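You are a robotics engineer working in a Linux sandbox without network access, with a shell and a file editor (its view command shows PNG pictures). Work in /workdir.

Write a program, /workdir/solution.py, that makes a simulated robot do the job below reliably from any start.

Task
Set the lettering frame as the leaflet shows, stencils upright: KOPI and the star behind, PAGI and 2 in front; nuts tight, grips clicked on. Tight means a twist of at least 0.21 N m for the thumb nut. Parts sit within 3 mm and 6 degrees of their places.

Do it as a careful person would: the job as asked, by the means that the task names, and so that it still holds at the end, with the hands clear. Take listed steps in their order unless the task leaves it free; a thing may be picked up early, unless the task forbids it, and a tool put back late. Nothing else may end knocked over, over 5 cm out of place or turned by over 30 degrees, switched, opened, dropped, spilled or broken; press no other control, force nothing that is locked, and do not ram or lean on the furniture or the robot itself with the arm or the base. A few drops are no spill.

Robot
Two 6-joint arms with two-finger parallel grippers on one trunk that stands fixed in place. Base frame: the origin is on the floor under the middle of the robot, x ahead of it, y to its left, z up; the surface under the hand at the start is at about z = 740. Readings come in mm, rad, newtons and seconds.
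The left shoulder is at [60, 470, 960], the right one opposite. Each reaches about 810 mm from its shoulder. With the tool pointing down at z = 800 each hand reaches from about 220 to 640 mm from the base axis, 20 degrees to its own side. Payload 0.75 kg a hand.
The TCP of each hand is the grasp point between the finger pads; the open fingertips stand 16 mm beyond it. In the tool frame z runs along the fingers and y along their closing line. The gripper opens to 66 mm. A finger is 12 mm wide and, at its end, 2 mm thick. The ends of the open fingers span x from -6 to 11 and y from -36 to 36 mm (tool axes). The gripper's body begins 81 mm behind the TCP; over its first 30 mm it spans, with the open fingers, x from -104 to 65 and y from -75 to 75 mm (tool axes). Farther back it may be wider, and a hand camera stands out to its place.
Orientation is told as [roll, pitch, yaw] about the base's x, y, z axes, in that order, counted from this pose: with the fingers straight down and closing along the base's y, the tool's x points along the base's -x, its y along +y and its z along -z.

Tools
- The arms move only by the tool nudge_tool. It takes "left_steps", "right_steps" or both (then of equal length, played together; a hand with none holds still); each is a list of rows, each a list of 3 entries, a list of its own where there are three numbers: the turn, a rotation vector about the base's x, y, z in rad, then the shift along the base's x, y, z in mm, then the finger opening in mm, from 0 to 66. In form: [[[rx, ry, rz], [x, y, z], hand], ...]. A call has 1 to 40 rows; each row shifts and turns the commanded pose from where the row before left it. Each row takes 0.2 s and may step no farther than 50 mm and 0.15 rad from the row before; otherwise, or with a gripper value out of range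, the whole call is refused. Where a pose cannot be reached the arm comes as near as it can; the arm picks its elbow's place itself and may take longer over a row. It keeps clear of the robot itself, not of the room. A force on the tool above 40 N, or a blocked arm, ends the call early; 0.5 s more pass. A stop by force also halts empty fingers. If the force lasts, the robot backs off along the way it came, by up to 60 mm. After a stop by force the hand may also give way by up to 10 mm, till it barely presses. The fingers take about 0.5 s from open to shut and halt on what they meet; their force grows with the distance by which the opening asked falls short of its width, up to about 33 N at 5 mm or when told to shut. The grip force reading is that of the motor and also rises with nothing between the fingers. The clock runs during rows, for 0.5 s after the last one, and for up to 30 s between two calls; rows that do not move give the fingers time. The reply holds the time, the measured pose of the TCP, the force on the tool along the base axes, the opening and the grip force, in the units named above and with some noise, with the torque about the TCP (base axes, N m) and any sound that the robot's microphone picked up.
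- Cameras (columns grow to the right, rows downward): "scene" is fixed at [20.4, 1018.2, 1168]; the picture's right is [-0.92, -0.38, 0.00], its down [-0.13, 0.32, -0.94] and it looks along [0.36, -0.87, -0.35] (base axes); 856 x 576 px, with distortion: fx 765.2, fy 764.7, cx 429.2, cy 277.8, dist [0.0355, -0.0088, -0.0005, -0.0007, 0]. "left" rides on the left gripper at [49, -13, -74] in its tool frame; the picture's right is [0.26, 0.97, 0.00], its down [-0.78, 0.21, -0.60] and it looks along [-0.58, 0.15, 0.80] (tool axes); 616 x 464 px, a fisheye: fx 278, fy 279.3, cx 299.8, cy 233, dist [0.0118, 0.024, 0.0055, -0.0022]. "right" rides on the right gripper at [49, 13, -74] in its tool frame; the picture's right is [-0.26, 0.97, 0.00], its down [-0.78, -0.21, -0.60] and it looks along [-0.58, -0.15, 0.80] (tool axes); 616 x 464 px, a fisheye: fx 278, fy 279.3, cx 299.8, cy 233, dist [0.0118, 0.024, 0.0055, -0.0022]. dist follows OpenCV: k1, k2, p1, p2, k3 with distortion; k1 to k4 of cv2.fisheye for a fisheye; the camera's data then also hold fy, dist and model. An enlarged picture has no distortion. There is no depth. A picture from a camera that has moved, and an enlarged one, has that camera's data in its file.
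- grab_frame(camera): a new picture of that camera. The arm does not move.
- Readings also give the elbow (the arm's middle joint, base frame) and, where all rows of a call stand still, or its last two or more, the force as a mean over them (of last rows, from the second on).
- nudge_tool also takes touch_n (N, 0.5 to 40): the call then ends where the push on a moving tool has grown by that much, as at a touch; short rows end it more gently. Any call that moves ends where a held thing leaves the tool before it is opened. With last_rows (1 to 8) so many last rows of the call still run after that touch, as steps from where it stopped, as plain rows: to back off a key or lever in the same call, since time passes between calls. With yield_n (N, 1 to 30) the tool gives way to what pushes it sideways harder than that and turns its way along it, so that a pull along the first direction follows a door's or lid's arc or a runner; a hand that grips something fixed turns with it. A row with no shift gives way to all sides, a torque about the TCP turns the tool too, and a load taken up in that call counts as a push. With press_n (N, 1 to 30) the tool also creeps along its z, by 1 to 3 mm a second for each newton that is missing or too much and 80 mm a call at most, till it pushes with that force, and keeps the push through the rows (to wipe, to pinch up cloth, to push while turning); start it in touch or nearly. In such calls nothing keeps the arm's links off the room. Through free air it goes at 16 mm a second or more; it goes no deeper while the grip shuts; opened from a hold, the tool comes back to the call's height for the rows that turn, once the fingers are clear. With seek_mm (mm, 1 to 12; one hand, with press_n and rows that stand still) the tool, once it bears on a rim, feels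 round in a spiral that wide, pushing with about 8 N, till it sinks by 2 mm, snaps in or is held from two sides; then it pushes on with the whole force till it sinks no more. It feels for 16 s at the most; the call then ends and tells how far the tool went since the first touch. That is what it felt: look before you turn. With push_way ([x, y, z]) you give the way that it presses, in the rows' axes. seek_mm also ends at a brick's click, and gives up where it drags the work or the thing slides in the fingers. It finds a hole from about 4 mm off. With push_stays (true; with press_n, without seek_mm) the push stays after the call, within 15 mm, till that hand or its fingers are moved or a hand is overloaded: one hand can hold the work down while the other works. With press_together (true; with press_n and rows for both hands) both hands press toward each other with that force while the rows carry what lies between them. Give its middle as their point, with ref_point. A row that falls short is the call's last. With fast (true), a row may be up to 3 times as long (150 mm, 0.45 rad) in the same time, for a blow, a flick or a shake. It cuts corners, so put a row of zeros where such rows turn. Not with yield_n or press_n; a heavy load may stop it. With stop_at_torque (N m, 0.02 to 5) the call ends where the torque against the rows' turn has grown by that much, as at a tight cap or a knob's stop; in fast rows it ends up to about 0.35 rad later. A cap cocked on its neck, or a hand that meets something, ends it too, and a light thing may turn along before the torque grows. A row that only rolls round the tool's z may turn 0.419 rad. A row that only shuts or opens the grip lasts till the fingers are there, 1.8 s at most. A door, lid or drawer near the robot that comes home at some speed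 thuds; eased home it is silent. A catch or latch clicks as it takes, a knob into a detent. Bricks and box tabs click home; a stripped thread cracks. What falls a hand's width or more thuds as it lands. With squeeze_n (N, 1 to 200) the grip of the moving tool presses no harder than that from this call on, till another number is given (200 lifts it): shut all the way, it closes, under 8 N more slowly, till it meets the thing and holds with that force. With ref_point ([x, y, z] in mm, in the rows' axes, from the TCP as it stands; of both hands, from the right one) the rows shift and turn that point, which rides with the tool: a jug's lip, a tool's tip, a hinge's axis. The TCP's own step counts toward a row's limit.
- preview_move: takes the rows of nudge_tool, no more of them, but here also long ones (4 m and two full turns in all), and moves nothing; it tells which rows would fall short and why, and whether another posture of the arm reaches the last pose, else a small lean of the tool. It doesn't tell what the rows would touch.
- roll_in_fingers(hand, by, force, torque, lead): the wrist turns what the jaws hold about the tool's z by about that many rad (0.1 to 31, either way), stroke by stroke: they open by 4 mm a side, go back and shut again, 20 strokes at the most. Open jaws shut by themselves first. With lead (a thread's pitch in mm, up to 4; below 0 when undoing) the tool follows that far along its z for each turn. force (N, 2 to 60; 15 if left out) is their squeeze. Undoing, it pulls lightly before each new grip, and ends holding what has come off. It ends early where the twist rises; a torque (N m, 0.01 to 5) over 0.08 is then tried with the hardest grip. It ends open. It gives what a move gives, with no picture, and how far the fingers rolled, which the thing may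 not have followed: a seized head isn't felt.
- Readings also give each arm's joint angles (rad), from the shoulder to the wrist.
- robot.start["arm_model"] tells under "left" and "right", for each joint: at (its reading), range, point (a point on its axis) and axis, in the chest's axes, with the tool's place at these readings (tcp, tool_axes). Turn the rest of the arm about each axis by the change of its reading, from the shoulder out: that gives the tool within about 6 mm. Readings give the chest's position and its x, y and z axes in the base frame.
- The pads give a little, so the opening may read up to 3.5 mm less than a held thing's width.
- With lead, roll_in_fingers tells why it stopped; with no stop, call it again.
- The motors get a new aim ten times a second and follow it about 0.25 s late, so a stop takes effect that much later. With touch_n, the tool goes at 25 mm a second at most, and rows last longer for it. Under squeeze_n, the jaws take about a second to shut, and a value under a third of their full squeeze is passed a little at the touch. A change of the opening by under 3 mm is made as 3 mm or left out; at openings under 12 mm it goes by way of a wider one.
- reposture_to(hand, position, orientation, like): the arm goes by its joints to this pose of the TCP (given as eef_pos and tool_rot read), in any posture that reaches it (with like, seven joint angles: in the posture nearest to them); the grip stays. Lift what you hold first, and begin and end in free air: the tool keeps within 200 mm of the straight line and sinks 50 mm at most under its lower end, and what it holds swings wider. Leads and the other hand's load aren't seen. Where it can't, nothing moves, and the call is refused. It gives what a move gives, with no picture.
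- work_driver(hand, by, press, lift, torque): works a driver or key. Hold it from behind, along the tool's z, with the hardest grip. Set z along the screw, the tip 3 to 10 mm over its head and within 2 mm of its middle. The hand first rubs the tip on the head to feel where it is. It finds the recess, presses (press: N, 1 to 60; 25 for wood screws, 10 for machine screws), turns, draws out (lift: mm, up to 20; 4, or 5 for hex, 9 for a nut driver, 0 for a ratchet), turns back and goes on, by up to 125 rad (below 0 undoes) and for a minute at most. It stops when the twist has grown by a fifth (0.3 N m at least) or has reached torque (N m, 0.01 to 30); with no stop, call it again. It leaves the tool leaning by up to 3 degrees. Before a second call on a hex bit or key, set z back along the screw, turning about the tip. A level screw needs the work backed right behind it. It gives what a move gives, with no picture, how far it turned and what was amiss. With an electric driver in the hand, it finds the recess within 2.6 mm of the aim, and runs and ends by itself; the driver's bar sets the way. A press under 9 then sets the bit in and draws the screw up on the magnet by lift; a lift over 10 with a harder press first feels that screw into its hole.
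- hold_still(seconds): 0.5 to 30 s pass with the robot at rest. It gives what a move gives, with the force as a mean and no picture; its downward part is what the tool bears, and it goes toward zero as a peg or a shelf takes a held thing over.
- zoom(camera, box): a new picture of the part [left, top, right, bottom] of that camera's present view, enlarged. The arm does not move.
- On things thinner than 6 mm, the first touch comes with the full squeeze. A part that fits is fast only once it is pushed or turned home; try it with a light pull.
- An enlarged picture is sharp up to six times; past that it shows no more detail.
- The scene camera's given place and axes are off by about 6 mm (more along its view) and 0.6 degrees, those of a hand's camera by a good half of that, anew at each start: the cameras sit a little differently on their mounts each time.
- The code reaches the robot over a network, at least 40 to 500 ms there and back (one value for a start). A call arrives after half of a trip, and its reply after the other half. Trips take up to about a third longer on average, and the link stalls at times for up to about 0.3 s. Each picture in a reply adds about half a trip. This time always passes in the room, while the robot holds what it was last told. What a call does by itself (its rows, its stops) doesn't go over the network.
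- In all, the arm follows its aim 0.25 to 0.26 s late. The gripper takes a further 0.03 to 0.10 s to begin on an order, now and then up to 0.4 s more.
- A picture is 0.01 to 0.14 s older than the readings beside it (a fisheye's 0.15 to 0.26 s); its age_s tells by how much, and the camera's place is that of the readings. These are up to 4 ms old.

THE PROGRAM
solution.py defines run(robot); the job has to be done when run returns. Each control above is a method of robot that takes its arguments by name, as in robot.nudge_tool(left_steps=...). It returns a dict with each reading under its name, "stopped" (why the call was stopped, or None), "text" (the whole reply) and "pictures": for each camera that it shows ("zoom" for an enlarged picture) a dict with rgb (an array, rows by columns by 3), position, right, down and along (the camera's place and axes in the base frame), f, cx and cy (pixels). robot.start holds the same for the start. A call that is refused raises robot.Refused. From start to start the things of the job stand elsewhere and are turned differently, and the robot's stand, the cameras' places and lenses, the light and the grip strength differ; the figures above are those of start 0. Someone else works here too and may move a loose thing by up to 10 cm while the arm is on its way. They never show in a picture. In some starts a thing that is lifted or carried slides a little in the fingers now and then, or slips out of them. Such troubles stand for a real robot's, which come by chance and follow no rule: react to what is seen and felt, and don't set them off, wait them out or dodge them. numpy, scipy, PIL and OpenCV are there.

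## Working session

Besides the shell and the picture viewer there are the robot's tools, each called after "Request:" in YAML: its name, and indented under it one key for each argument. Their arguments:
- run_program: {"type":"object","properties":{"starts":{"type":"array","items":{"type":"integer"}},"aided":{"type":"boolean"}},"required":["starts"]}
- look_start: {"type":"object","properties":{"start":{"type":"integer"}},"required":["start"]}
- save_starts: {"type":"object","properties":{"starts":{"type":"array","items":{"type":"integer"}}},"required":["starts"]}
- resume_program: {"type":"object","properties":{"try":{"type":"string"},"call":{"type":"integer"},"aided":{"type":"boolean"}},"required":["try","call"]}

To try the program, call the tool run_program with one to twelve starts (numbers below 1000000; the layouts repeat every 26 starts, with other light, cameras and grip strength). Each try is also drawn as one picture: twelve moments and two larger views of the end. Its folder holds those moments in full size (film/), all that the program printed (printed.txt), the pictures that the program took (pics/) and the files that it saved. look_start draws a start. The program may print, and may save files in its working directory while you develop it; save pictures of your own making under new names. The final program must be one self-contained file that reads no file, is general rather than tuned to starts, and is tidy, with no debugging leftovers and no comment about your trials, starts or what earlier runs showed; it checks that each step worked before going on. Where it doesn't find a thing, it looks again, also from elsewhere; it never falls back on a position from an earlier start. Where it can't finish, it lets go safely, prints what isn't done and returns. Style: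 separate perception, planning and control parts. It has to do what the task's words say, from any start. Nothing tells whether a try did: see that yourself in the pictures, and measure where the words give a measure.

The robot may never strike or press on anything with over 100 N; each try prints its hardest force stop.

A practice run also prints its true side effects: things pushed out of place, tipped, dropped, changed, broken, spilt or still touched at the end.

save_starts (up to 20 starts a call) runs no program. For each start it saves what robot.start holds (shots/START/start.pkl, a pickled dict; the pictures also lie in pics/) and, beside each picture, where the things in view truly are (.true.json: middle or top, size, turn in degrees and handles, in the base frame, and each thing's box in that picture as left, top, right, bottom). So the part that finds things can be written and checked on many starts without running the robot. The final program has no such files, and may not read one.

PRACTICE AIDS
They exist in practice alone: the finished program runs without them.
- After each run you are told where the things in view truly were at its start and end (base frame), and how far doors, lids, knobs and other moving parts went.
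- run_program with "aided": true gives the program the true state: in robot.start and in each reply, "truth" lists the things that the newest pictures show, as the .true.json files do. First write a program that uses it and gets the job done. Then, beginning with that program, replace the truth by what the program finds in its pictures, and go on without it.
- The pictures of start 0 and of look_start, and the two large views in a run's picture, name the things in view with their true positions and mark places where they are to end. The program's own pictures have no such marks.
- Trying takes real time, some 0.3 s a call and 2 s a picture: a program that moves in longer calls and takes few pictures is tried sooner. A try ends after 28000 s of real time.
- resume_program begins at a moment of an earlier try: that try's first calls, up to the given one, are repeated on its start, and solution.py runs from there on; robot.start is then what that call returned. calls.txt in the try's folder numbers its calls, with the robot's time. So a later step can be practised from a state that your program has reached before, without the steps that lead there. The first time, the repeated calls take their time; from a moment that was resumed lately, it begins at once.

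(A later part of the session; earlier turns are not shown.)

```bash
cd /workdir; ls; ls src dev; wc -l src/*; cat dev/mk.sh; cat dev/tail.py; cat dev/exp7.py
```

```text
dev
pics
runs
shots
solution.py
src
start0
dev:
a.png
b.png
bundle.py
cam.py
errs.pkl
errs.py
exp1.py
exp2.py
exp3.py
exp4.py
exp5.py
exp6.py
exp7.py
fing.py
fingfit.py
glyphs.pkl
head0.py
head1.py
head2.py
kinfit.py
lag.py
lag2.py
lag3.py
letters.pkl
lib.py
mk.sh
mont.py
mounts.pkl
old
parts_009_start28.pkl
parts_009_start30.pkl
parts_009_start36.pkl
parts_009_start39.pkl
parts_009_start45.pkl
parts_009_start46.pkl
parts_009_start47.pkl
parts_009_start50.pkl
show.py
t1.py
t10.py
t11.py
t12.py
t13.py
t2.py
t3.py
t4.py
t4b.py
t4c.py
t4d.py
t5.py
t6.py
t7.py
t8.py
t9.py
tail.py
zs.py

src:
a_geometry.py
b_models.py
c_track.py
d_calibration.py
d_find.py
d_sight.py
e_kinematics.py
f_room.py
g_plan.py
h_arm.py
i_work.py
i_work2.py
j_job.py
z_dev.py
   204 src/a_geometry.py
   170 src/b_models.py
   246 src/c_track.py
   121 src/d_calibration.py
   271 src/d_find.py
   135 src/d_sight.py
    96 src/e_kinematics.py
   152 src/f_room.py
   161 src/g_plan.py
   166 src/h_arm.py
   171 src/i_work.py
   124 src/i_work2.py
    95 src/j_job.py
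     7 src/z_dev.py
  2119 total
cd /workdir; cat src/*.py dev/tail.py $1 > solution.py; python3 -c "exec(open(\"solution.py\").read())"
import pickle,traceback,sys,io,os
def _named():
    G=globals();D={k:v for k,v in G.items() if isinstance(v,Shape) or isinstance(v,type) and v.__module__==Job.__module__}
    return D
def checkpoint(j,name):
    D={id(v):k for k,v in _named().items()}
    j.calibration.loosen_frame(1e-3,1e-5)
    for b in j.scene.bodies+[a.load for a in j.arms.values() if a.load]: b.__dict__.pop('outlines',None)
    class P(pickle.Pickler):
        def persistent_id(s,o):
            if o is j.link: return 'link'
            return D.get(id(o))
    P(open(name+'.ckpt','wb')).dump(j);say('CHECKPOINT',name,'t',j.link.readings['time'])
def restore(robot,path):
    D=_named();D['link']=Link(robot)
    class U(pickle.Unpickler):
        def persistent_load(s,k): return D[k]
    return U(open(path,'rb')).load()
def dump():
    pickle.dump(dict(A=ALOG,V=VLOG),open('log.pkl','wb'));open('said.txt','w').write('\n'.join(SAID)+'\n')
RESUME=None
def run(robot):
    j=restore(robot,RESUME) if RESUME else Job(robot)
    try: main(j)
    except Exception as e:
        say(traceback.format_exc()[-1200:]);print('FAILED',repr(e))
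    dump()
def st(j,arm,tag,ref):
    g=gap(arm.tool@inverse(arm.grip),ref);say(tag,g[:3],(g[3:]/DEG).round(),'lag',gap(arm.aim,arm.reading)[:3],'F',arm.force,'M',arm.moment.round(2)*100,arm.opening)
def zoomat(j,arm,p,r,name):
    v=j.picture(arm);c=v.project(p);b=[int(c[0]-r),int(c[1]-r),int(c[0]+r),int(c[1]+r)]
    z=j.link.robot.zoom(camera=arm.side,box=b)['pictures']['zoom'];pickle.dump((z,v.T,v.told,j.scene.frame.T),open(name+'.pkl','wb'))
def brief(r): return [l for l in r['text'].split('\n') if not l.startswith(('left_','right_','chest'))]
RESUME='/workdir/runs/014_start2/plate.ckpt'
def main(j):
    seat=pose((-66,132,STUD_TOP+8));nut=min(j.find('nut'),key=lambda p:norm(p.at-j.on_frame(seat)[:3,3]))
    hop=j.bring(nut,[(j.on_frame(seat),0)],turns=(0,-45*DEG,-90*DEG),shun=[]);arm=j.arms[hop.side]
    seat=inverse(j.scene.frame.T)@hop.place@inverse(hop.grip);S=lambda:j.on_frame(seat)
    j.travel(arm,moved(S()@arm.grip,25*Z));j.check_grip(arm)
    j.steady(arm,moved(S()@arm.grip,4*Z),.6,2)
    arm.follow([moved(S()@arm.grip,-6*Z)],speed=3,free=False);st(j,arm,'down',S())
    c=S()[:3,3]
    arm.follow([swung(moved(S()@arm.grip,-6*Z),c,-Z*b*DEG) for b in range(10,91,10)],free=False);st(j,arm,'turn',S())
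    T=swung(S()@arm.grip,c,-Z*90*DEG)
    arm.fingers(40);st(j,arm,'open',S());g=arm.grip;arm.load=None
    arm.follow([moved(T,30*Z)]);j.c=c;checkpoint(j,'nuton')
    T=pose(c+Z*7,tool_axes(30*DEG));j.travel(arm,moved(T,20*Z),40);j.steady(arm,T,.6,1.5)
    for k in range(4):
        r=j.link.call('roll_in_fingers',hand=arm.side,by=15,lead=1.25,torque=.3);say(brief(r));say((inverse(j.scene.frame.T)@arm.tool)[:3,3],angs(arm.tool),arm.moment*100,arm.opening)
        if r['stopped'] or r['fingers rolled']<14: break
    arm.lose_aim();arm.follow([moved(arm.tool,10*Z)],OPEN);say(arm.lag.state[:6]);arm.follow([moved(arm.tool,25*Z)]);j.calibration.loosen_frame(3,.02);zoomat(j,arm,c,70,'end');say('slide',j.calibration.state[SLIDE]*[1,1,57])
    print('\n'.join(SAID[-22:]))
```

```bash
cd /workdir; cat src/a_geometry.py src/b_models.py
```

```text
"""Sets the lettering frame: ten stencils, the clamp plate, four thumb nuts, two lifting grips.

The file has five parts: geometry, part models, perception, planning, control and, last, the job.
Lengths are in mm, angles in rad; poses are 4 x 4 matrices in the robot's base frame.
"""
import contextlib
import copy
import functools
import itertools

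import cv2
import numpy as np
from scipy import ndimage
from scipy.linalg import block_diag
from scipy.optimize import linear_sum_assignment
from scipy.spatial import ConvexHull
from scipy.spatial.transform import Rotation

# =====================================================================================
# Geometry
# =====================================================================================

X, Y, Z = np.eye(3)
DEG = np.pi / 180


def unit(v):
    v = np.asarray(v, float)
    return v / (np.linalg.norm(v, axis=-1, keepdims=True) + 1e-12)


def norm(v):
    return float(np.linalg.norm(v))


def wrap(angle, period=2 * np.pi):
    return (angle + period / 2) % period - period / 2


def turn(vector):
    """Rotation matrix of a rotation vector."""
    return cv2.Rodrigues(np.asarray(vector, float).copy())[0]


def turn_vector(matrix):
    return Rotation.from_matrix(matrix).as_rotvec()


def pose(position=(0, 0, 0), rotation=None):
    T = np.eye(4)
    T[:3, 3] = position
    if rotation is not None:
        T[:3, :3] = rotation
    return T


def flat_pose(x, y, z, yaw=0.0):
    return pose((x, y, z), turn(Z * yaw))


def inverse(T):
    return pose(-T[:3, :3].T @ T[:3, 3], T[:3, :3].T)


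def apply(T, points):
    return np.asarray(points, float) @ T[:3, :3].T + T[:3, 3]


def moved(T, step):
    """T shifted by step[:3] and turned about its own origin by step[3:], both along base axes."""
    step = np.asarray(step, float)
    return pose(T[:3, 3] + step[:3], turn(step[3:]) @ T[:3, :3] if len(step) > 3 else T[:3, :3])


def gap(A, B):
    """The step that takes pose B to pose A."""
    return np.r_[A[:3, 3] - B[:3, 3], turn_vector(A[:3, :3] @ B[:3, :3].T)]


def swung(T, centre, vector):
    """T turned about a point."""
    R = turn(vector)
    return pose(centre + R @ (T[:3, 3] - centre), R @ T[:3, :3])


def yaw_of(T):
    return float(np.arctan2(T[1, 0] - T[0, 1], T[0, 0] + T[1, 1]))


def tilt_of(T):
    return float(np.arccos(np.clip(T[2, 2], -1, 1)))


def heading(angle):
    return np.array([np.cos(angle), np.sin(angle), 0.0])


def spread(shift, angle):
    """Information matrix of a pose whose shift and turn have these standard deviations."""
    return np.diag(1 / np.r_[np.ones(3) * shift, np.ones(3) * angle] ** 2)


class Solid:
    """A convex polyhedron with one paint on top and another on its steep faces."""

    def __init__(self, points, paint, side=None):
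        hull = ConvexHull(np.asarray(points, float))
        _, first, face_of = np.unique(np.round(hull.equations, 4) + 0.0, axis=0,
                                      return_index=True, return_inverse=True)
        face_of = face_of.ravel()
        self.planes = hull.equations[first]
        self.corners = hull.points[hull.vertices]
        self.paints = np.where(self.planes[:, 2] > 0.5, paint, paint if side is None else side)
        self.edges = []
        for i, (triangle, neighbours) in enumerate(zip(hull.simplices, hull.neighbors)):
            for k, j in enumerate(neighbours):
                if i < j and face_of[i] != face_of[j]:
                    a, b = hull.points[np.delete(triangle, k)]
                    self.edges.append((a, b, face_of[i], face_of[j]))


class Shape:
    """Convex solids in one frame, with points strewn along their edges."""

    def __init__(self, solids, spacing=3.0):
        self.solids = solids
        self.corners = np.vstack([s.corners for s in solids])
        self.middle = (self.corners.min(0) + self.corners.max(0)) / 2
        self.radius = np.linalg.norm(self.corners - self.middle, axis=1).max()
        rows = []
        for s in solids:
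            for a, b, f, g in s.edges:
                length = norm(b - a)
                if length < 1.9:
                    continue
                count = max(1, int(round(length / (spacing if length < 320 else 3 * spacing))))
                for t in (np.arange(count) + 0.5) / count:
                    rows.append(np.r_[a + t * (b - a), (b - a) / length, s.planes[f, :3],
                                      s.planes[g, :3], s.paints[f], s.paints[g]])
        rows = np.array(rows)
        self.points, self.tangents = rows[:, 0:3], rows[:, 3:6]
        self.normals = rows[:, 6:12].reshape(-1, 2, 3)
        self.paints = rows[:, 12:].astype(int)

    def cast(self, origin, rays):
        """Distance and paint of the first face that each ray meets (shape axes)."""
        depth, paint = np.full(len(rays), np.inf), np.zeros(len(rays), int)
        for s in self.solids:
            middle = (s.corners.min(0) + s.corners.max(0)) / 2 - origin
            radius2 = ((s.corners - origin - middle) ** 2).sum(1).max()
            near = np.flatnonzero(middle @ middle - np.maximum(rays @ middle, 0) ** 2 <= radius2)
            if not len(near):
                continue
            slope = rays[near] @ s.planes[:, :3].T
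            slope[slope == 0] = 1e-9
            t = -(s.planes[:, :3] @ origin + s.planes[:, 3]) / slope
            entry = np.where(slope < 0, t, -np.inf)
            face = entry.argmax(1)
            first = entry[np.arange(len(near)), face]
            hit = (first < np.where(slope > 0, t, np.inf).min(1)) & (first > 0) & (first < depth[near])
            depth[near[hit]], paint[near[hit]] = first[hit], s.paints[face[hit]]
        return depth, paint


def box(xs, ys, zs, paint, side=None, bevel=0.0):
    """A cuboid; the bevel takes off its upper edges."""
    (x0, x1), (y0, y1), (z0, z1) = sorted(xs), sorted(ys), sorted(zs)
    bx, by = np.ones(2) * bevel
    points = list(itertools.product((x0, x1), (y0, y1), (z0, z1 - max(bx, by))))
    points += list(itertools.product((x0 + bx, x1 - bx), (y0 + by, y1 - by), (z1,)))
    return Solid(np.unique(points, axis=0), paint, side)


def lathe(profile, paint, side=None, centre=(0, 0), facets=16):
    """A faceted solid of revolution about z; the profile lists (radius to the corners, height)."""
    angles = (np.arange(facets) + 0.5) * 2 * np.pi / facets
    return Solid([(centre[0] + r * np.cos(a), centre[1] + r * np.sin(a), z)
                  for r, z in profile for a in angles], paint, side)


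class Body:
    """A shape at a pose."""

    def __init__(self, shape, T, name=""):
        self.shape, self.T, self.name = shape, T, name

    @property
    def at(self):
        return self.T[:3, 3]


def cast(bodies, origin, rays):
    """Distance, paint and body index of what each ray meets first."""
    depth = np.full(len(rays), np.inf)
    paint, owner = np.zeros(len(rays), int), np.full(len(rays), -1)
    for index, body in enumerate(bodies):
        middle = apply(body.T, body.shape.middle) - origin
        near = np.flatnonzero(middle @ middle - np.maximum(rays @ middle, 0) ** 2 <= body.shape.radius ** 2)
        if len(near):
            d, p = body.shape.cast(apply(inverse(body.T), origin), rays[near] @ body.T[:3, :3])
            closer = d < depth[near]
            chosen = near[closer]
            depth[chosen], paint[chosen], owner[chosen] = d[closer], p[closer], index
    return depth, paint, owner


# =====================================================================================
# Part models
# =====================================================================================

UNKNOWN, BOARD, TABLE, METAL, GREY, GREY_SIDE, BLUE, WOOD, RED, BLACK, FINGER, BORE = range(12)
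# How each paint looks under white light: log brightness, log red / blue, log red / green.
LOOKS = np.array([[np.nan] * 3, [4.75, 0.34, 0.12], [4.45, -0.05, -0.12], [4.95, 0, 0], [5.2, 0.05, 0.01],
                  [4.75, 0.05, 0.01], [3.75, -0.88, -0.42], [4.55, 0.55, 0.3], [4.3, 1.15, 1.05],
                  [3.85, -0.02, -0.01], [3.65, 0, 0], [3.1, -0.02, -0.01]])

TABLE_Z, BOARD_Z = 740.0, 752.0
FRAME_TOP, LEDGE, EAR_TOP = 13.0, 6.0, 10.5           # above the board
STUD_X, STUD_Y, STUD_TOP = 66.0, 132.0, 44.5
PIN_Y, PIN_TOP = 172.0, 22.5
ROW_X, PITCH = 39.0, 44.45
PLATE_Z = 27.0                                        # the plate's middle when it lies on the stencils
BOARD_X, BOARD_Y = (-195.0, 135.0), (-450.0, 450.0)   # in the frame's axes
TABLE_EDGE = -235.0


def frame_shape():
    """Origin under the frame's middle; x points from the FRONT label to the back row."""
    solids = []
    for s in (1, -1):
        solids += [box((-90, 90), (s * 109.5, s * 150), (0, FRAME_TOP), METAL, UNKNOWN, 2),
                   box((s * 65.5, s * 90), (-113, 113), (0, FRAME_TOP), METAL, UNKNOWN, 2),
                   box((-20, 20), (s * 149, s * 190), (0, EAR_TOP), METAL, UNKNOWN, 0.6),
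                   box((s * 60, s * 66), (-110, 110), (0, LEDGE), METAL, UNKNOWN),
                   lathe([(4, EAR_TOP), (4, PIN_TOP - 3), (2, PIN_TOP)], UNKNOWN, centre=(0, s * PIN_Y), facets=8)]
        solids += [lathe([(4.2, FRAME_TOP), (4.2, STUD_TOP)], UNKNOWN, centre=(t * STUD_X, s * STUD_Y), facets=8)
                   for t in (1, -1)]
        solids += [box((-66, 66), (s * y - 1.5, s * y + 1.5), (0, FRAME_TOP), METAL, UNKNOWN, (0, 1.4))
                   for y in (PITCH / 2, PITCH * 1.5)]
    solids += [box((-12.5, 12.5), (-113, 113), (0, FRAME_TOP), METAL, UNKNOWN, 2),
               box((-18, 18), (-110, 110), (0, LEDGE), METAL, UNKNOWN),
               box((-85, -71), (-45, 45), (FRAME_TOP, FRAME_TOP + 0.2), RED)]
    return Shape(solids, 5.0)


def bench_shape():
    """The board and the table under it, in the frame's axes."""
    return Shape([box(BOARD_X, BOARD_Y, (TABLE_Z - BOARD_Z, 0), BOARD),
                  box((TABLE_EDGE, 330), (-800, 700), (-40, TABLE_Z - BOARD_Z), TABLE, UNKNOWN)], 4.0)


def stencil_shape():
    """Origin at the middle; x points to the top of the letter."""
    solids = [box((-22, 22), (-16, 16), (-8, -4.7), BLUE)]
    for s in (1, -1):
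        solids += [box((s * 21.5, s * 26), (-20, 20), (-6, 8), GREY, GREY_SIDE),
                   box((-26, 26), (s * 15.5, s * 20), (-6, 8), GREY, GREY_SIDE)]
    return Shape(solids, 4.0)


def plate_shape():
    """Origin at the middle; the axes are the frame's when the plate is on."""
    solids = [box((-16.5, 16.5), (-107, 107), (-4.3, 5), WOOD)]
    for s in (1, -1):
        solids += [box((-90, 90), (s * 106, s * 150), (-4.3, 5), WOOD),
                   box((s * 61.5, s * 90), (-107, 107), (-4.3, 5), WOOD)]
        solids += [lathe([(5.7, 4), (5.7, 5.1)], BORE, centre=(t * STUD_X, s * STUD_Y), facets=8) for t in (1, -1)]
    return Shape(solids, 5.0)


def nut_shape():
    """Origin at the middle, hub down; flats face x and y."""
    return Shape([lathe([(14.85, -2.6), (14.85, 8)], BLACK, facets=8), lathe([(9, -8), (9, -2)], BLACK),
                  lathe([(4, -8.1), (4, 8.1)], BORE, facets=8)], 2.5)


def knob_shape():
    """A lifting grip: origin at the middle, socket down."""
    return Shape([lathe([(11, -20), (11, -7.5)], RED),
                  lathe([(11, -8), (14, 4), (14, 15), (10, 20)], RED)], 3.0)


SIGNS = "KOPI*AG2R7"
# The stencils' floors from above, in cells of 1.5 mm, in the order of SIGNS.
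SIGN_PICTURES = """
................... ................... ................... ................... ...................
..+++++....+++++... ................... ..+++++++++++...... ........+++........ ...................
.######+..######+.. ....+++++++++++.... .+############+.... .......+###+....... ...................
.######+..######... ...#############... .###############+.. .......+###+....... ...................
.######+.+######... ..###############.. .################.. .......#####....... .........+.........
.######+.######+... .+#######+#######+. .+######++#######+. .......#####....... ........+#+........
.######+.######.... .+######...######+. .#######...######+. .......#####....... ........+#+........
.######++#####+.... .+######...######+. .#######...#######. .......#####....... ........###........
.######+######+.... .+######...######+. .#######...#######. .......#####....... .......+###+.......
.#############..... .+######...######+. .#######...######+. .......#####....... .......#####.......
.############+..... .#######...#######. .#######+++######+. .......#####....... ++###############++
.############+..... .#######...#######. .################+. .......#####....... .+###############+.
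.#############..... .#######...#######. .###############+.. .......#####....... ...+###########+...
.#############..... .#######...#######. .##############+... .......#####....... ....+#########+....
.#############+.... .#######...#######. .########+++++..... .......#####....... .....+#######+.....
.######++######.... .+######...######+. .#######........... .......#####....... .....+#######+.....
.######+.######.... .+######...######+. .#######........... .......#####....... .....#########.....
.######+.######+... .+######...######+. .#######........... .......#####....... ....+####+####+....
.######+.+######... .+######...######+. .+######........... .......#####....... ....+##+...+##+....
.######+..######... .+#######+#######+. .+######........... .......#####....... ....++.......++....
.+#####+..+#####+.. ..###############.. .+######........... .......#####....... ....+.........+....
.++++++...+#####+.. ...#############... .+++++++........... .......+###+....... ...................
.+++++++...#####+.. ....+++++++++++.... ..++++++........... .......+###+....... ...................
................... ................... ................... ........+++........ ...................
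................... ................... ................... ................... ...................

................... ................... ................... ................... ...................
.....+++++++++..... ......+++++........ .......++++........ ..+++++++++++...... ..+++++++++++++++..
....###########.... ...++#########+.... ....+#########+.... .+#############+... ..###############+.
....###########.... ..+#############... ...#############... .###############+.. ..###############+.
....###########.... ..##############+.. ..+##############.. .################+. ..###############+.
....###########.... .+######+++######.. ..#######+#######+. .#######+++######+. ..++++++++#######+.
...+#####+#####+... .#######...######+. .+######...######+. .#######...######+. ..........#######..
...+#####+#####+... .#######...######+. .+######...######+. .#######...######+. .........#######+..
...+#####.#####+... .#######...+#####+. .+######...######+. .#######...######+. ........+#######...
...######.######... .#######........... .+######...######+. .#######+++######+. ........#######+...
...######.######... .#######..+++++++.. .....++...+######.. .###############+.. .......+######+....
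...######.######... .#######.########+. .........+######+.. .##############+... .......#######.....
...#####+.+#####... .#######.########+. .........#######... .##############+... ......#######+.....
..+#####+.+#####+.. .#######.+#######+. ........#######.... .#######++#######.. ......#######......
..+#####+.+#####+.. .#######..+######+. ......+#######..... .#######..+######+. .....#######+......
..+#####...#####+.. .#######...######+. .....+#######...... .#######..+######+. .....#######.......
..+######+######+.. .#######...######+. ....+######+....... .#######..+######+. ....+######+.......
..###############.. .#######...######+. ...+######+........ .+######..+######+. ....#######........
..###############.. .+######...######+. ..+######+......... .+######..+######+. ...+#######........
..###############.. .+######++#######+. ..#######++++###+.. .+######..+######+. ...+######+........
..#####+...+#####.. ..++++++++#######+. ..###############+. .+######..+#####++. ...+++###+.........
..+++++.....+++++.. ...+++++++##+++#++. ..+++++++++######+. ..++++++..+####+++. ....++++++.........
..+++++.....+++++.. ....+++####+...#++. ..+++++++++++###+.. ..++++++..+####++.. ...+++++++.........
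................... ................... ................... ................... ...................
................... ................... ................... ................... ..#................
"""
GLYPHS = dict(zip(SIGNS, (np.array([[".+#".index(mark) / 2 for mark in line.split()[k]] for line in block.splitlines()])
                          for block in SIGN_PICTURES.strip().split("\n\n") for k in range(5))))

# Cross-sections of a finger: z, then its corners in x and y. The pad lies in the plane y = 0.
FINGER_LAYERS = [(16, [(-1.6, 0.1), (8.4, 0.1), (8.1, 2), (-1.6, 2)]),
                 (-20, [(-14.4, 3.5), (13, 2), (15.5, 17.5), (-19, 17)]),
                 (-40, [(-30, 2), (25, 2), (25, 25), (-30, 25)]),
                 (-78, [(-28, 3), (20, 3), (20, 27), (-28, 27)])]


def finger_shape(s, layers):
    """The finger on the tool's side s of y."""
    rings = [[(x, s * y, z) for x, y in corners] for z, corners in layers]
    return Shape([Solid(a + b, FINGER) for a, b in zip(rings, rings[1:])], 1.5)


FRAME, BENCH, STENCIL, PLATE, NUT, KNOB = (frame_shape(), bench_shape(), stencil_shape(), plate_shape(),
                                           nut_shape(), knob_shape())
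STENCIL_WALLS = Shape(STENCIL.solids[1:])
FINGERTIPS = {s: finger_shape(s, FINGER_LAYERS[:2]) for s in (1, -1)}
FINGER_ROOTS = {s: finger_shape(s, FINGER_LAYERS[1:]) for s in (1, -1)}
PALM = Shape([box((-45, 30), (-80, 80), (-110, -72), FINGER)], 20.0)


def hand_bodies(tool, opening):
    """What a hand's camera sees of the hand; the two fingertips come first."""
    return [Body(shapes[s], tool @ pose((0, s * opening / 2, 0)))
            for shapes in (FINGERTIPS, FINGER_ROOTS) for s in (1, -1)] + [Body(PALM, tool)]


# The rest of the hand, in the tool's axes: rail and motor, camera, and the bracket opposite it.
HAND_BLOCKS = [box((-30, 30), (-75, 75), (-115, -78), FINGER), box((-36, 36), (-45, 45), (-230, -110), FINGER),
               box((25, 65), (-36, 36), (-125, -81), FINGER), box((-104, -25), (-30, 30), (-140, -90), FINGER)]
# Room that is kept free: the robot's stand, and in the frame's axes the leaflet and the table's right end.
STAND = Shape([box((0, 182), (-620, 620), (770, 836), UNKNOWN)], 200)
SURROUNDS = Shape([Solid([(x, y, z) for y in (-350, 350) for x, z in ((148, -12), (300, 250), (450, 250), (450, -12))],
                         UNKNOWN), box((-150, 200), (-800, -480), (-12, 60), UNKNOWN)], 200)
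```

```bash
cd /workdir; cat src/c_track.py src/d_calibration.py
```

```text
# =====================================================================================
# Perception: pictures and model fitting
# =====================================================================================

LOOK_NOISE = np.array([0.45, 0.1, 0.06])


class View:
    """A picture with its camera's lens and pose (axes: right, down, along)."""

    def __init__(self, picture):
        self.rgb = np.ascontiguousarray(picture["rgb"])
        u, _, v = np.linalg.svd(np.array([picture[k] for k in ("right", "down", "along")], float).T)
        self.told = pose(picture["position"], u @ v)
        self.T = self.told.copy()
        self.focal = np.array([picture["f"], picture.get("fy", picture["f"])], float)
        self.centre = np.array([picture["cx"], picture["cy"]], float)
        self.fisheye = picture.get("model") == "fisheye"
        self.k = np.array(picture.get("dist", np.zeros(4)), float)
        self.colour = self.rgb.astype(np.float32)
        red, green, blue = cv2.split(np.log(cv2.GaussianBlur(self.colour, (0, 0), 0.8) + 8))
        self.looks = cv2.merge([(red + green + blue) / 3, red - blue, red - green])
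        self.carried, self._blurred = [], (0, self.looks)

    @property
    def at(self):
        return self.T[:3, 3]

    @property
    def hand(self):
        """The bodies that ride with the camera."""
        return [Body(b.shape, self.T @ b.T, b.name) for b in self.carried]

    def blurred(self, sigma):
        if self._blurred[0] != sigma:
            self._blurred = sigma, cv2.GaussianBlur(self.looks, (0, 0), sigma)
        return self._blurred[1]

    def _bend(self, t2):
        k = self.k
        if self.fisheye:
            return 1 + t2 * (k[0] + t2 * (k[1] + t2 * (k[2] + t2 * k[3])))
        return 1 + t2 * (k[0] + t2 * k[1])

    def project(self, points):
        q = (np.asarray(points, float) - self.at) @ self.T[:3, :3]
        r = np.hypot(q[..., 0], q[..., 1]) + 1e-9
        t = np.arctan2(r, q[..., 2])
        t = np.minimum(t, 1.5) if self.fisheye else np.tan(np.minimum(t, 1.05))
        return q[..., :2] * (t * self._bend(t * t) / r)[..., None] * self.focal + self.centre

    def rays(self, pixels):
        q = (np.asarray(pixels, float) - self.centre) / self.focal
        bent = np.linalg.norm(q, axis=-1) + 1e-9
        t = bent
        for _ in range(6):
            t = bent / self._bend(t * t)
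        t = t if self.fisheye else np.arctan(t)
        return np.concatenate([q * (np.sin(t) / bent)[..., None], np.cos(t)[..., None]], -1) @ self.T[:3, :3].T

    def on_level(self, pixels, z):
        """Where the rays through these pixels meet the level z."""
        rays = self.rays(pixels)
        return self.at + rays * ((z - self.at[2]) / np.minimum(rays[..., 2], -1e-3))[..., None]

    def inside(self, pixels, margin=4):
        height, width = self.rgb.shape[:2]
        ok = ((pixels > margin) & (pixels < (width - 1 - margin, height - 1 - margin))).all(-1)
        if self.fisheye:
            ok &= np.linalg.norm(pixels - (width / 2, height / 2), axis=-1) < 0.49 * width - margin
        return ok

    @staticmethod
    def sample(image, pixels):
        flat = np.asarray(pixels, np.float32).reshape(-1, 2)
        count = len(flat)
        flat = np.resize(flat, (count // 1024 + 1, 1024, 2))
        values = cv2.remap(image, flat, None, cv2.INTER_LINEAR, borderMode=cv2.BORDER_REPLICATE)
        return values.reshape((-1,) + image.shape[2:])[:count].reshape(np.shape(pixels)[:-1] + image.shape[2:])

    def visible(self, points, bodies, slack=1.5):
        """Whether the points are in the picture and nothing of the bodies or the hand hides them."""
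        offsets = points - self.at
        depth = cast(list(bodies) + self.hand, self.at, unit(offsets))[0]
        return self.inside(self.project(points)) & (depth > np.linalg.norm(offsets, axis=1) - slack)


class Outline:
    """Points at which a body's paint should end against another paint in one view."""

    def __init__(self, view, body, scene, limit=500, behind=UNKNOWN, clear=3.0):
        self.view, self.body = view, body
        shape, R = body.shape, body.T[:3, :3]
        points = apply(body.T, shape.points)
        facing = np.einsum("ijk,ik->ij", shape.normals, unit(view.at - points) @ R)
        paint = np.where(facing[:, 0] > facing[:, 1], shape.paints[:, 0], shape.paints[:, 1])
        front = facing > 0
        crease = front.all(1) & (shape.paints.max(1) == GREY_SIDE) & (shape.paints.min(1) == GREY)
        keep = np.flatnonzero(((front[:, 0] != front[:, 1]) & (paint != UNKNOWN) | crease)
                              & view.inside(view.project(points)))
        if len(keep) > 3 * limit:
            keep = keep[np.linspace(0, len(keep) - 1, 3 * limit).astype(int)]
        points, paint, crease = points[keep], np.where(crease, GREY, paint)[keep], crease[keep]
        tangents = shape.tangents[keep] @ R.T
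        outward = np.where(crease[:, None], shape.normals[keep].sum(1) * (1, 1, 0), shape.normals[keep].sum(1)) @ R.T
        pixels = view.project(points)
        along = view.project(points + tangents * 0.2) - pixels
        normals = unit(along)[:, ::-1] * (1, -1)
        sign = np.sign(((view.project(points + outward * 0.2) - pixels) * normals).sum(1))
        normals *= sign[:, None]
        bodies = [body] + [b for b in list(scene) + view.hand if b is not body]
        probes = pixels + normals * np.array([-0.7, 1.2, clear])[:, None, None]
        depth, found, owner = (a.reshape(3, -1) for a in cast(bodies, view.at, view.rays(probes.reshape(-1, 2))))
        distance = np.linalg.norm(points - view.at, axis=1)
        found = np.where(owner < 0, behind, found)
        good = (owner[0] == 0) & (depth[0] > distance - 2.5) & (found[1] == found[2]) & (found[1] != paint)
        good &= (depth[1] > distance - 3) & (owner[1] == owner[2]) & (np.linalg.norm(along, axis=1) > 0.02)
        good &= ~((owner[1] == 0) & (found[1] == GREY))
        step = (LOOKS[found[1]] - LOOKS[paint]) / LOOK_NOISE
        size = np.linalg.norm(step, axis=1)
        good &= np.nan_to_num(size) > 0.8
        good = np.flatnonzero(good)
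        if len(good) > limit:
            good = good[np.linspace(0, len(good) - 1, limit).astype(int)]
        self.local = shape.points[keep][good]
        self.normals = normals[good]
        self.weights = (step[good] / size[good, None] / LOOK_NOISE).astype(np.float32)
        self.contrast = size[good]
        self.targets, self.found = pixels[good], np.zeros(len(good), bool)

    def __len__(self):
        return len(self.local)

    def pixels(self):
        return self.view.project(apply(self.body.T, self.local))

    def _profiles(self, image, pixels, offsets):
        across = self.normals[:, None, :] * offsets[None, :, None]
        along = self.normals[:, None, ::-1] * (1.3, -1.3)
        return sum(self.view.sample(image, pixels[:, None] + across + k * along) for k in (-1, 0, 1)) / 3

    def search(self, reach):
        """Finds the expected step of colour within so many pixels across each point."""
        if not len(self):
            return
        pixels, rows = self.pixels(), np.arange(len(self))
        offsets = np.arange(-reach - 1.5, reach + 1.6, 0.5)
        values = np.einsum("ijk,ik->ij", self._profiles(self.view.looks, pixels, offsets), self.weights)
        steps = (values[:, 6:] - values[:, :-6]) / self.contrast[:, None]
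        offsets = offsets[3:-3]
        sharp = values[:, 4:-2] - values[:, 2:-4]
        peak = np.zeros(steps.shape, bool)
        peak[:, 1:-1] = (sharp[:, 1:-1] >= sharp[:, :-2]) & (sharp[:, 1:-1] > sharp[:, 2:])
        merit = np.where(peak, np.minimum(steps, 0.8) * (1 - 0.5 * (offsets / reach) ** 2), 0)
        best = merit.argmax(1)
        self.found = (merit[rows, best] > 0) & (steps[rows, best] > 0.2)
        self.targets = pixels + self.normals * offsets[best, None]
        # The edge lies where the colours of its two sides are mixed half and half.
        fine = np.arange(-2.0, 2.1, 0.5)
        colours = self._profiles(self.view.colour, self.targets, fine)
        first, change = colours[:, 0], colours[:, -1] - colours[:, 0]
        share = np.einsum("ijk,ik->ij", colours - first[:, None], change) / ((change ** 2).sum(1)[:, None] + 1e-6)
        area = (np.clip(share, 0, 1).sum(1) - 0.5) * 0.5
        self.targets += self.normals * np.clip(2.0 - area, -1, 1)[:, None]

    def misses(self):
        return ((self.pixels() - self.targets) * self.normals).sum(1)

    def slopes(self):
        """The points and how their misses change as they move."""
        points = apply(self.body.T, self.local)
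        shifted = self.view.project(points + 0.1 * np.eye(3)[:, None]) - self.view.project(points)
        return points, (shifted * self.normals).sum(2).T / 0.1

    def agreement(self, tolerance=1.3):
        """How many of the points have their edge."""
        return int((self.found & (np.abs(self.misses()) < tolerance)).sum()) if len(self) else 0


def fit(pairs, things, expected, information, scene, reaches=(8, 4, 2.5), **outline_options):
    """Moves things (views or bodies) till the outlines of the (view, body) pairs lie on the pictures' edges.

    The information matrix holds them to their expected poses. Returns the outlines and the poses' covariance.
    """
    slot = {id(thing): slice(6 * i, 6 * i + 6) for i, thing in enumerate(things)}
    outlines = []
    for turn_number, reach in enumerate(reaches):
        if turn_number == 0 or reaches[turn_number - 1] > 3:
            outlines = [Outline(view, body, scene, **outline_options) for view, body in pairs]
        for outline in outlines:
            outline.search(reach)
        for scale in np.geomspace(reach * 0.7, max(reach * 0.2, 0.6), 4):
            H = information.copy()
            g = information @ np.concatenate([gap(thing.T, T) for thing, T in zip(things, expected)])
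            for outline in filter(len, outlines):
                miss = outline.misses()
                points, slopes = outline.slopes()
                weight = outline.found / (1 + (miss / scale) ** 2) ** 2 / max(scale, 1.2) ** 2
                J = np.zeros((len(miss), len(g)))
                for thing, sign in ((outline.body, 1), (outline.view, -1)):
                    if id(thing) in slot:
                        J[:, slot[id(thing)]] = sign * np.c_[slopes, np.cross(points - thing.at, slopes)]
                H += J.T @ (J * weight[:, None])
                g += J.T @ (miss * weight)
            step = -np.linalg.solve(H, g)
            for thing in things:
                thing.T = moved(thing.T, step[slot[id(thing)]])
    return outlines, np.linalg.inv(H)


def agreement(outlines, tolerance=1.3):
    """The share of outline points that have their edge, and their number."""
    count = sum(o.agreement(tolerance) for o in outlines)
    return count / max(sum(map(len, outlines)), 1), count


def merit_of(outlines, tolerance=0.9):
    """From 0 to 1: how closely the outlines lie on the pictures' edges; few points count for less."""
    misses = np.concatenate([np.where(o.found, o.misses(), 99) for o in outlines if len(o)] + [[99] * 6])
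    return float(np.exp(-0.5 * (misses / tolerance) ** 2).mean())


def edge_scores(outlines, pixel_sets, blur):
    """For each trial placing of the outlines' points, how much of the expected steps is there."""
    view = outlines[0].view
    looks = view.blurred(blur / 2)
    normals = np.vstack([o.normals for o in outlines]) * blur
    weights = np.vstack([o.weights / o.contrast[:, None] for o in outlines])
    steps = view.sample(looks, pixel_sets + normals) - view.sample(looks, pixel_sets - normals)
    return (np.clip((steps * weights).sum(-1), -0.2, 0.7) * view.inside(pixel_sets)).mean(-1)


def aim_view(view, bodies, scene, angle, rolls=(0,)):
    """Coarse search for a view's orientation within this angle."""
    outlines = [o for o in (Outline(view, b, scene, 300 // len(bodies) + 40) for b in bodies) if len(o)]
    if not outlines:
        return
    points = np.vstack([apply(o.body.T, o.local) for o in outlines]) - view.at
    blur = max(2.5, angle * view.focal[0] / 8)
    grid = np.arange(-angle, angle + 1e-6, blur / view.focal[0])
    trials = np.array(list(itertools.product(grid, grid, rolls))) @ view.T[:3, :3].T
    pixels = view.project(np.einsum("nj,tjk->tnk", points, Rotation.from_rotvec(trials).as_matrix()) + view.at)
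    scores = edge_scores(outlines, pixels, blur) * (1 - 0.1 * (trials ** 2).sum(1) / angle ** 2)
    view.T = moved(view.T, np.r_[0, 0, 0, trials[scores.argmax()]])


# =====================================================================================
# Perception: where the hands truly are
# =====================================================================================

HANDS = ("left", "right")
ARM_SPREAD = np.repeat([2 * DEG, 2 * DEG, 0.7 * DEG, 0.7 * DEG, 6, 0.3 * DEG, 5, 0.6 * DEG], 3)
STANCE, SLIDE, STATES = slice(48, 51), slice(51, 54), 54
VIEW_NOISE = np.linalg.inv(spread(0.3, 0.1 * DEG))
FRAME_NOISE = np.linalg.inv(spread(0.03, 0.01 * DEG))


def carried_over(lever):
    """Turns a step of one point of a rigid body into the step of the point at this lever."""
    return np.block([[np.eye(3), -np.cross(np.eye(3), lever)], [np.zeros((3, 3)), np.eye(3)]])


def both(rotation):
    """A rotation that acts on a step's shift and on its turn."""
    return np.kron(np.eye(2), rotation)


class Calibration:
    """Estimates the errors in the motors' readings from what the cameras see.

    The bench stays where it was first seen. Each arm has joint offsets (6), joint sag (6), a step of
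    its foot (6) and a step of its camera on the mount (6). Then come the robot's stance against the
    bench and the frame's slide on the board (x, y and yaw each).
    """

    def __init__(self, chains, mounts):
        self.chains, self.told_mounts, self.bench = chains, mounts, np.eye(4)
        self.slots = {hand: slice(24 * i, 24 * i + 24) for i, hand in enumerate(HANDS)}
        self.state = np.zeros(STATES)
        self.covariance = np.diag(np.r_[ARM_SPREAD, ARM_SPREAD, 40, 40, 10 * DEG, 0.1, 0.1, 0.03 * DEG] ** 2)
        self.prior, self.sightings = (self.state, self.covariance), []

    def level_step(self, slot):
        x, y, yaw = self.state[slot]
        return moved(swung(np.eye(4), self.bench[:3, 3], Z * yaw), (x, y, 0))

    @property
    def stance(self):
        return self.level_step(STANCE)

    @property
    def frame(self):
        return self.level_step(SLIDE) @ self.bench

    def foot(self, hand):
        x = self.state[self.slots[hand]]
        return self.stance @ moved(swung(np.eye(4), self.chains[hand].shoulder, x[15:18]), x[12:15])

    def mount(self, hand):
        return moved(self.told_mounts[hand], self.state[self.slots[hand]][18:])

    def joint_errors(self, hand, jacobian):
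        x = self.state[self.slots[hand]]
        return x[:6] - x[6:12] * jacobian[2] / 500

    def tool(self, hand, reading):
        """The true pose of a tool whose pose reads like this."""
        chain = self.chains[hand]
        q = chain.solve(reading)
        nominal, jacobian = chain.forward(q)
        return self.foot(hand) @ chain.forward(q + self.joint_errors(hand, jacobian))[0] @ inverse(nominal) @ reading

    def reading(self, hand, tool):
        """How the pose reads when the tool truly is here."""
        to_arm = inverse(self.foot(hand))
        reading = to_arm @ tool
        for _ in range(3):
            reading = moved(reading, gap(to_arm @ tool, to_arm @ self.tool(hand, reading)))
        return reading

    def expect_view(self, hand, reading):
        """The poses of a camera and of the frame, how they move with the state, and their noise."""
        chain, tool = self.chains[hand], self.tool(hand, reading)
        camera = tool @ self.mount(hand)
        q, foot, stance = chain.solve(reading), self.foot(hand), self.stance
        jacobian = chain.forward(q)[1]
        joints = (carried_over(camera[:3, 3] - tool[:3, 3]) @ both(foot[:3, :3])
                  @ chain.forward(q + self.joint_errors(hand, jacobian))[1])
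        slopes = np.zeros((12, STATES))
        slopes[:6, self.slots[hand]] = np.c_[
            joints, -joints * jacobian[2] / 500,
            carried_over(camera[:3, 3] - apply(foot, chain.shoulder)) @ both(stance[:3, :3]), both(tool[:3, :3])]
        slopes[:6, STANCE] = carried_over(camera[:3, 3] - apply(stance, self.bench[:3, 3]))[:, [0, 1, 5]]
        slopes[6:, SLIDE] = np.eye(6)[:, [0, 1, 5]]
        return [camera, self.frame], slopes, block_diag(VIEW_NOISE, FRAME_NOISE)

    def expect_mount(self, hand):
        """The same for a camera's pose on its hand."""
        return [self.mount(hand)], np.eye(STATES)[self.slots[hand]][18:], VIEW_NOISE

    def doubt(self, slopes, noise):
        return slopes @ self.covariance @ slopes.T + noise

    def learn(self, expect, poses, information, remaining):
        """Takes in the poses that a picture gave, fitted with this information and left with this covariance."""
        expected, _, noise = expect()
        firmness = np.linalg.inv(remaining) - information
        pull = information @ np.concatenate([gap(a, b) for a, b in zip(poses, expected)])
        softening = np.linalg.inv(np.eye(len(pull)) + firmness @ noise)
        self.sightings.append((expect, poses, softening @ firmness, softening @ pull))
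        for _ in range(2):
            H = np.linalg.inv(self.prior[1])
            g = H @ (self.prior[0] - self.state)
            for expect, poses, firmness, pull in self.sightings:
                expected, slopes, _ = expect()
                H += slopes.T @ firmness @ slopes
                g += slopes.T @ (pull + firmness @ np.concatenate([gap(a, b) for a, b in zip(poses, expected)]))
            self.covariance = np.linalg.inv(H)
            self.state = self.state + self.covariance @ g

    def loosen_frame(self, shift=1.5, angle=0.4 * DEG):
        """The frame was touched and may have slid by about this much."""
        self.covariance = (self.covariance + self.covariance.T) / 2
        self.covariance[SLIDE, SLIDE] += np.diag([shift, shift, angle]) ** 2
        self.prior, self.sightings = (self.state, self.covariance), []
```

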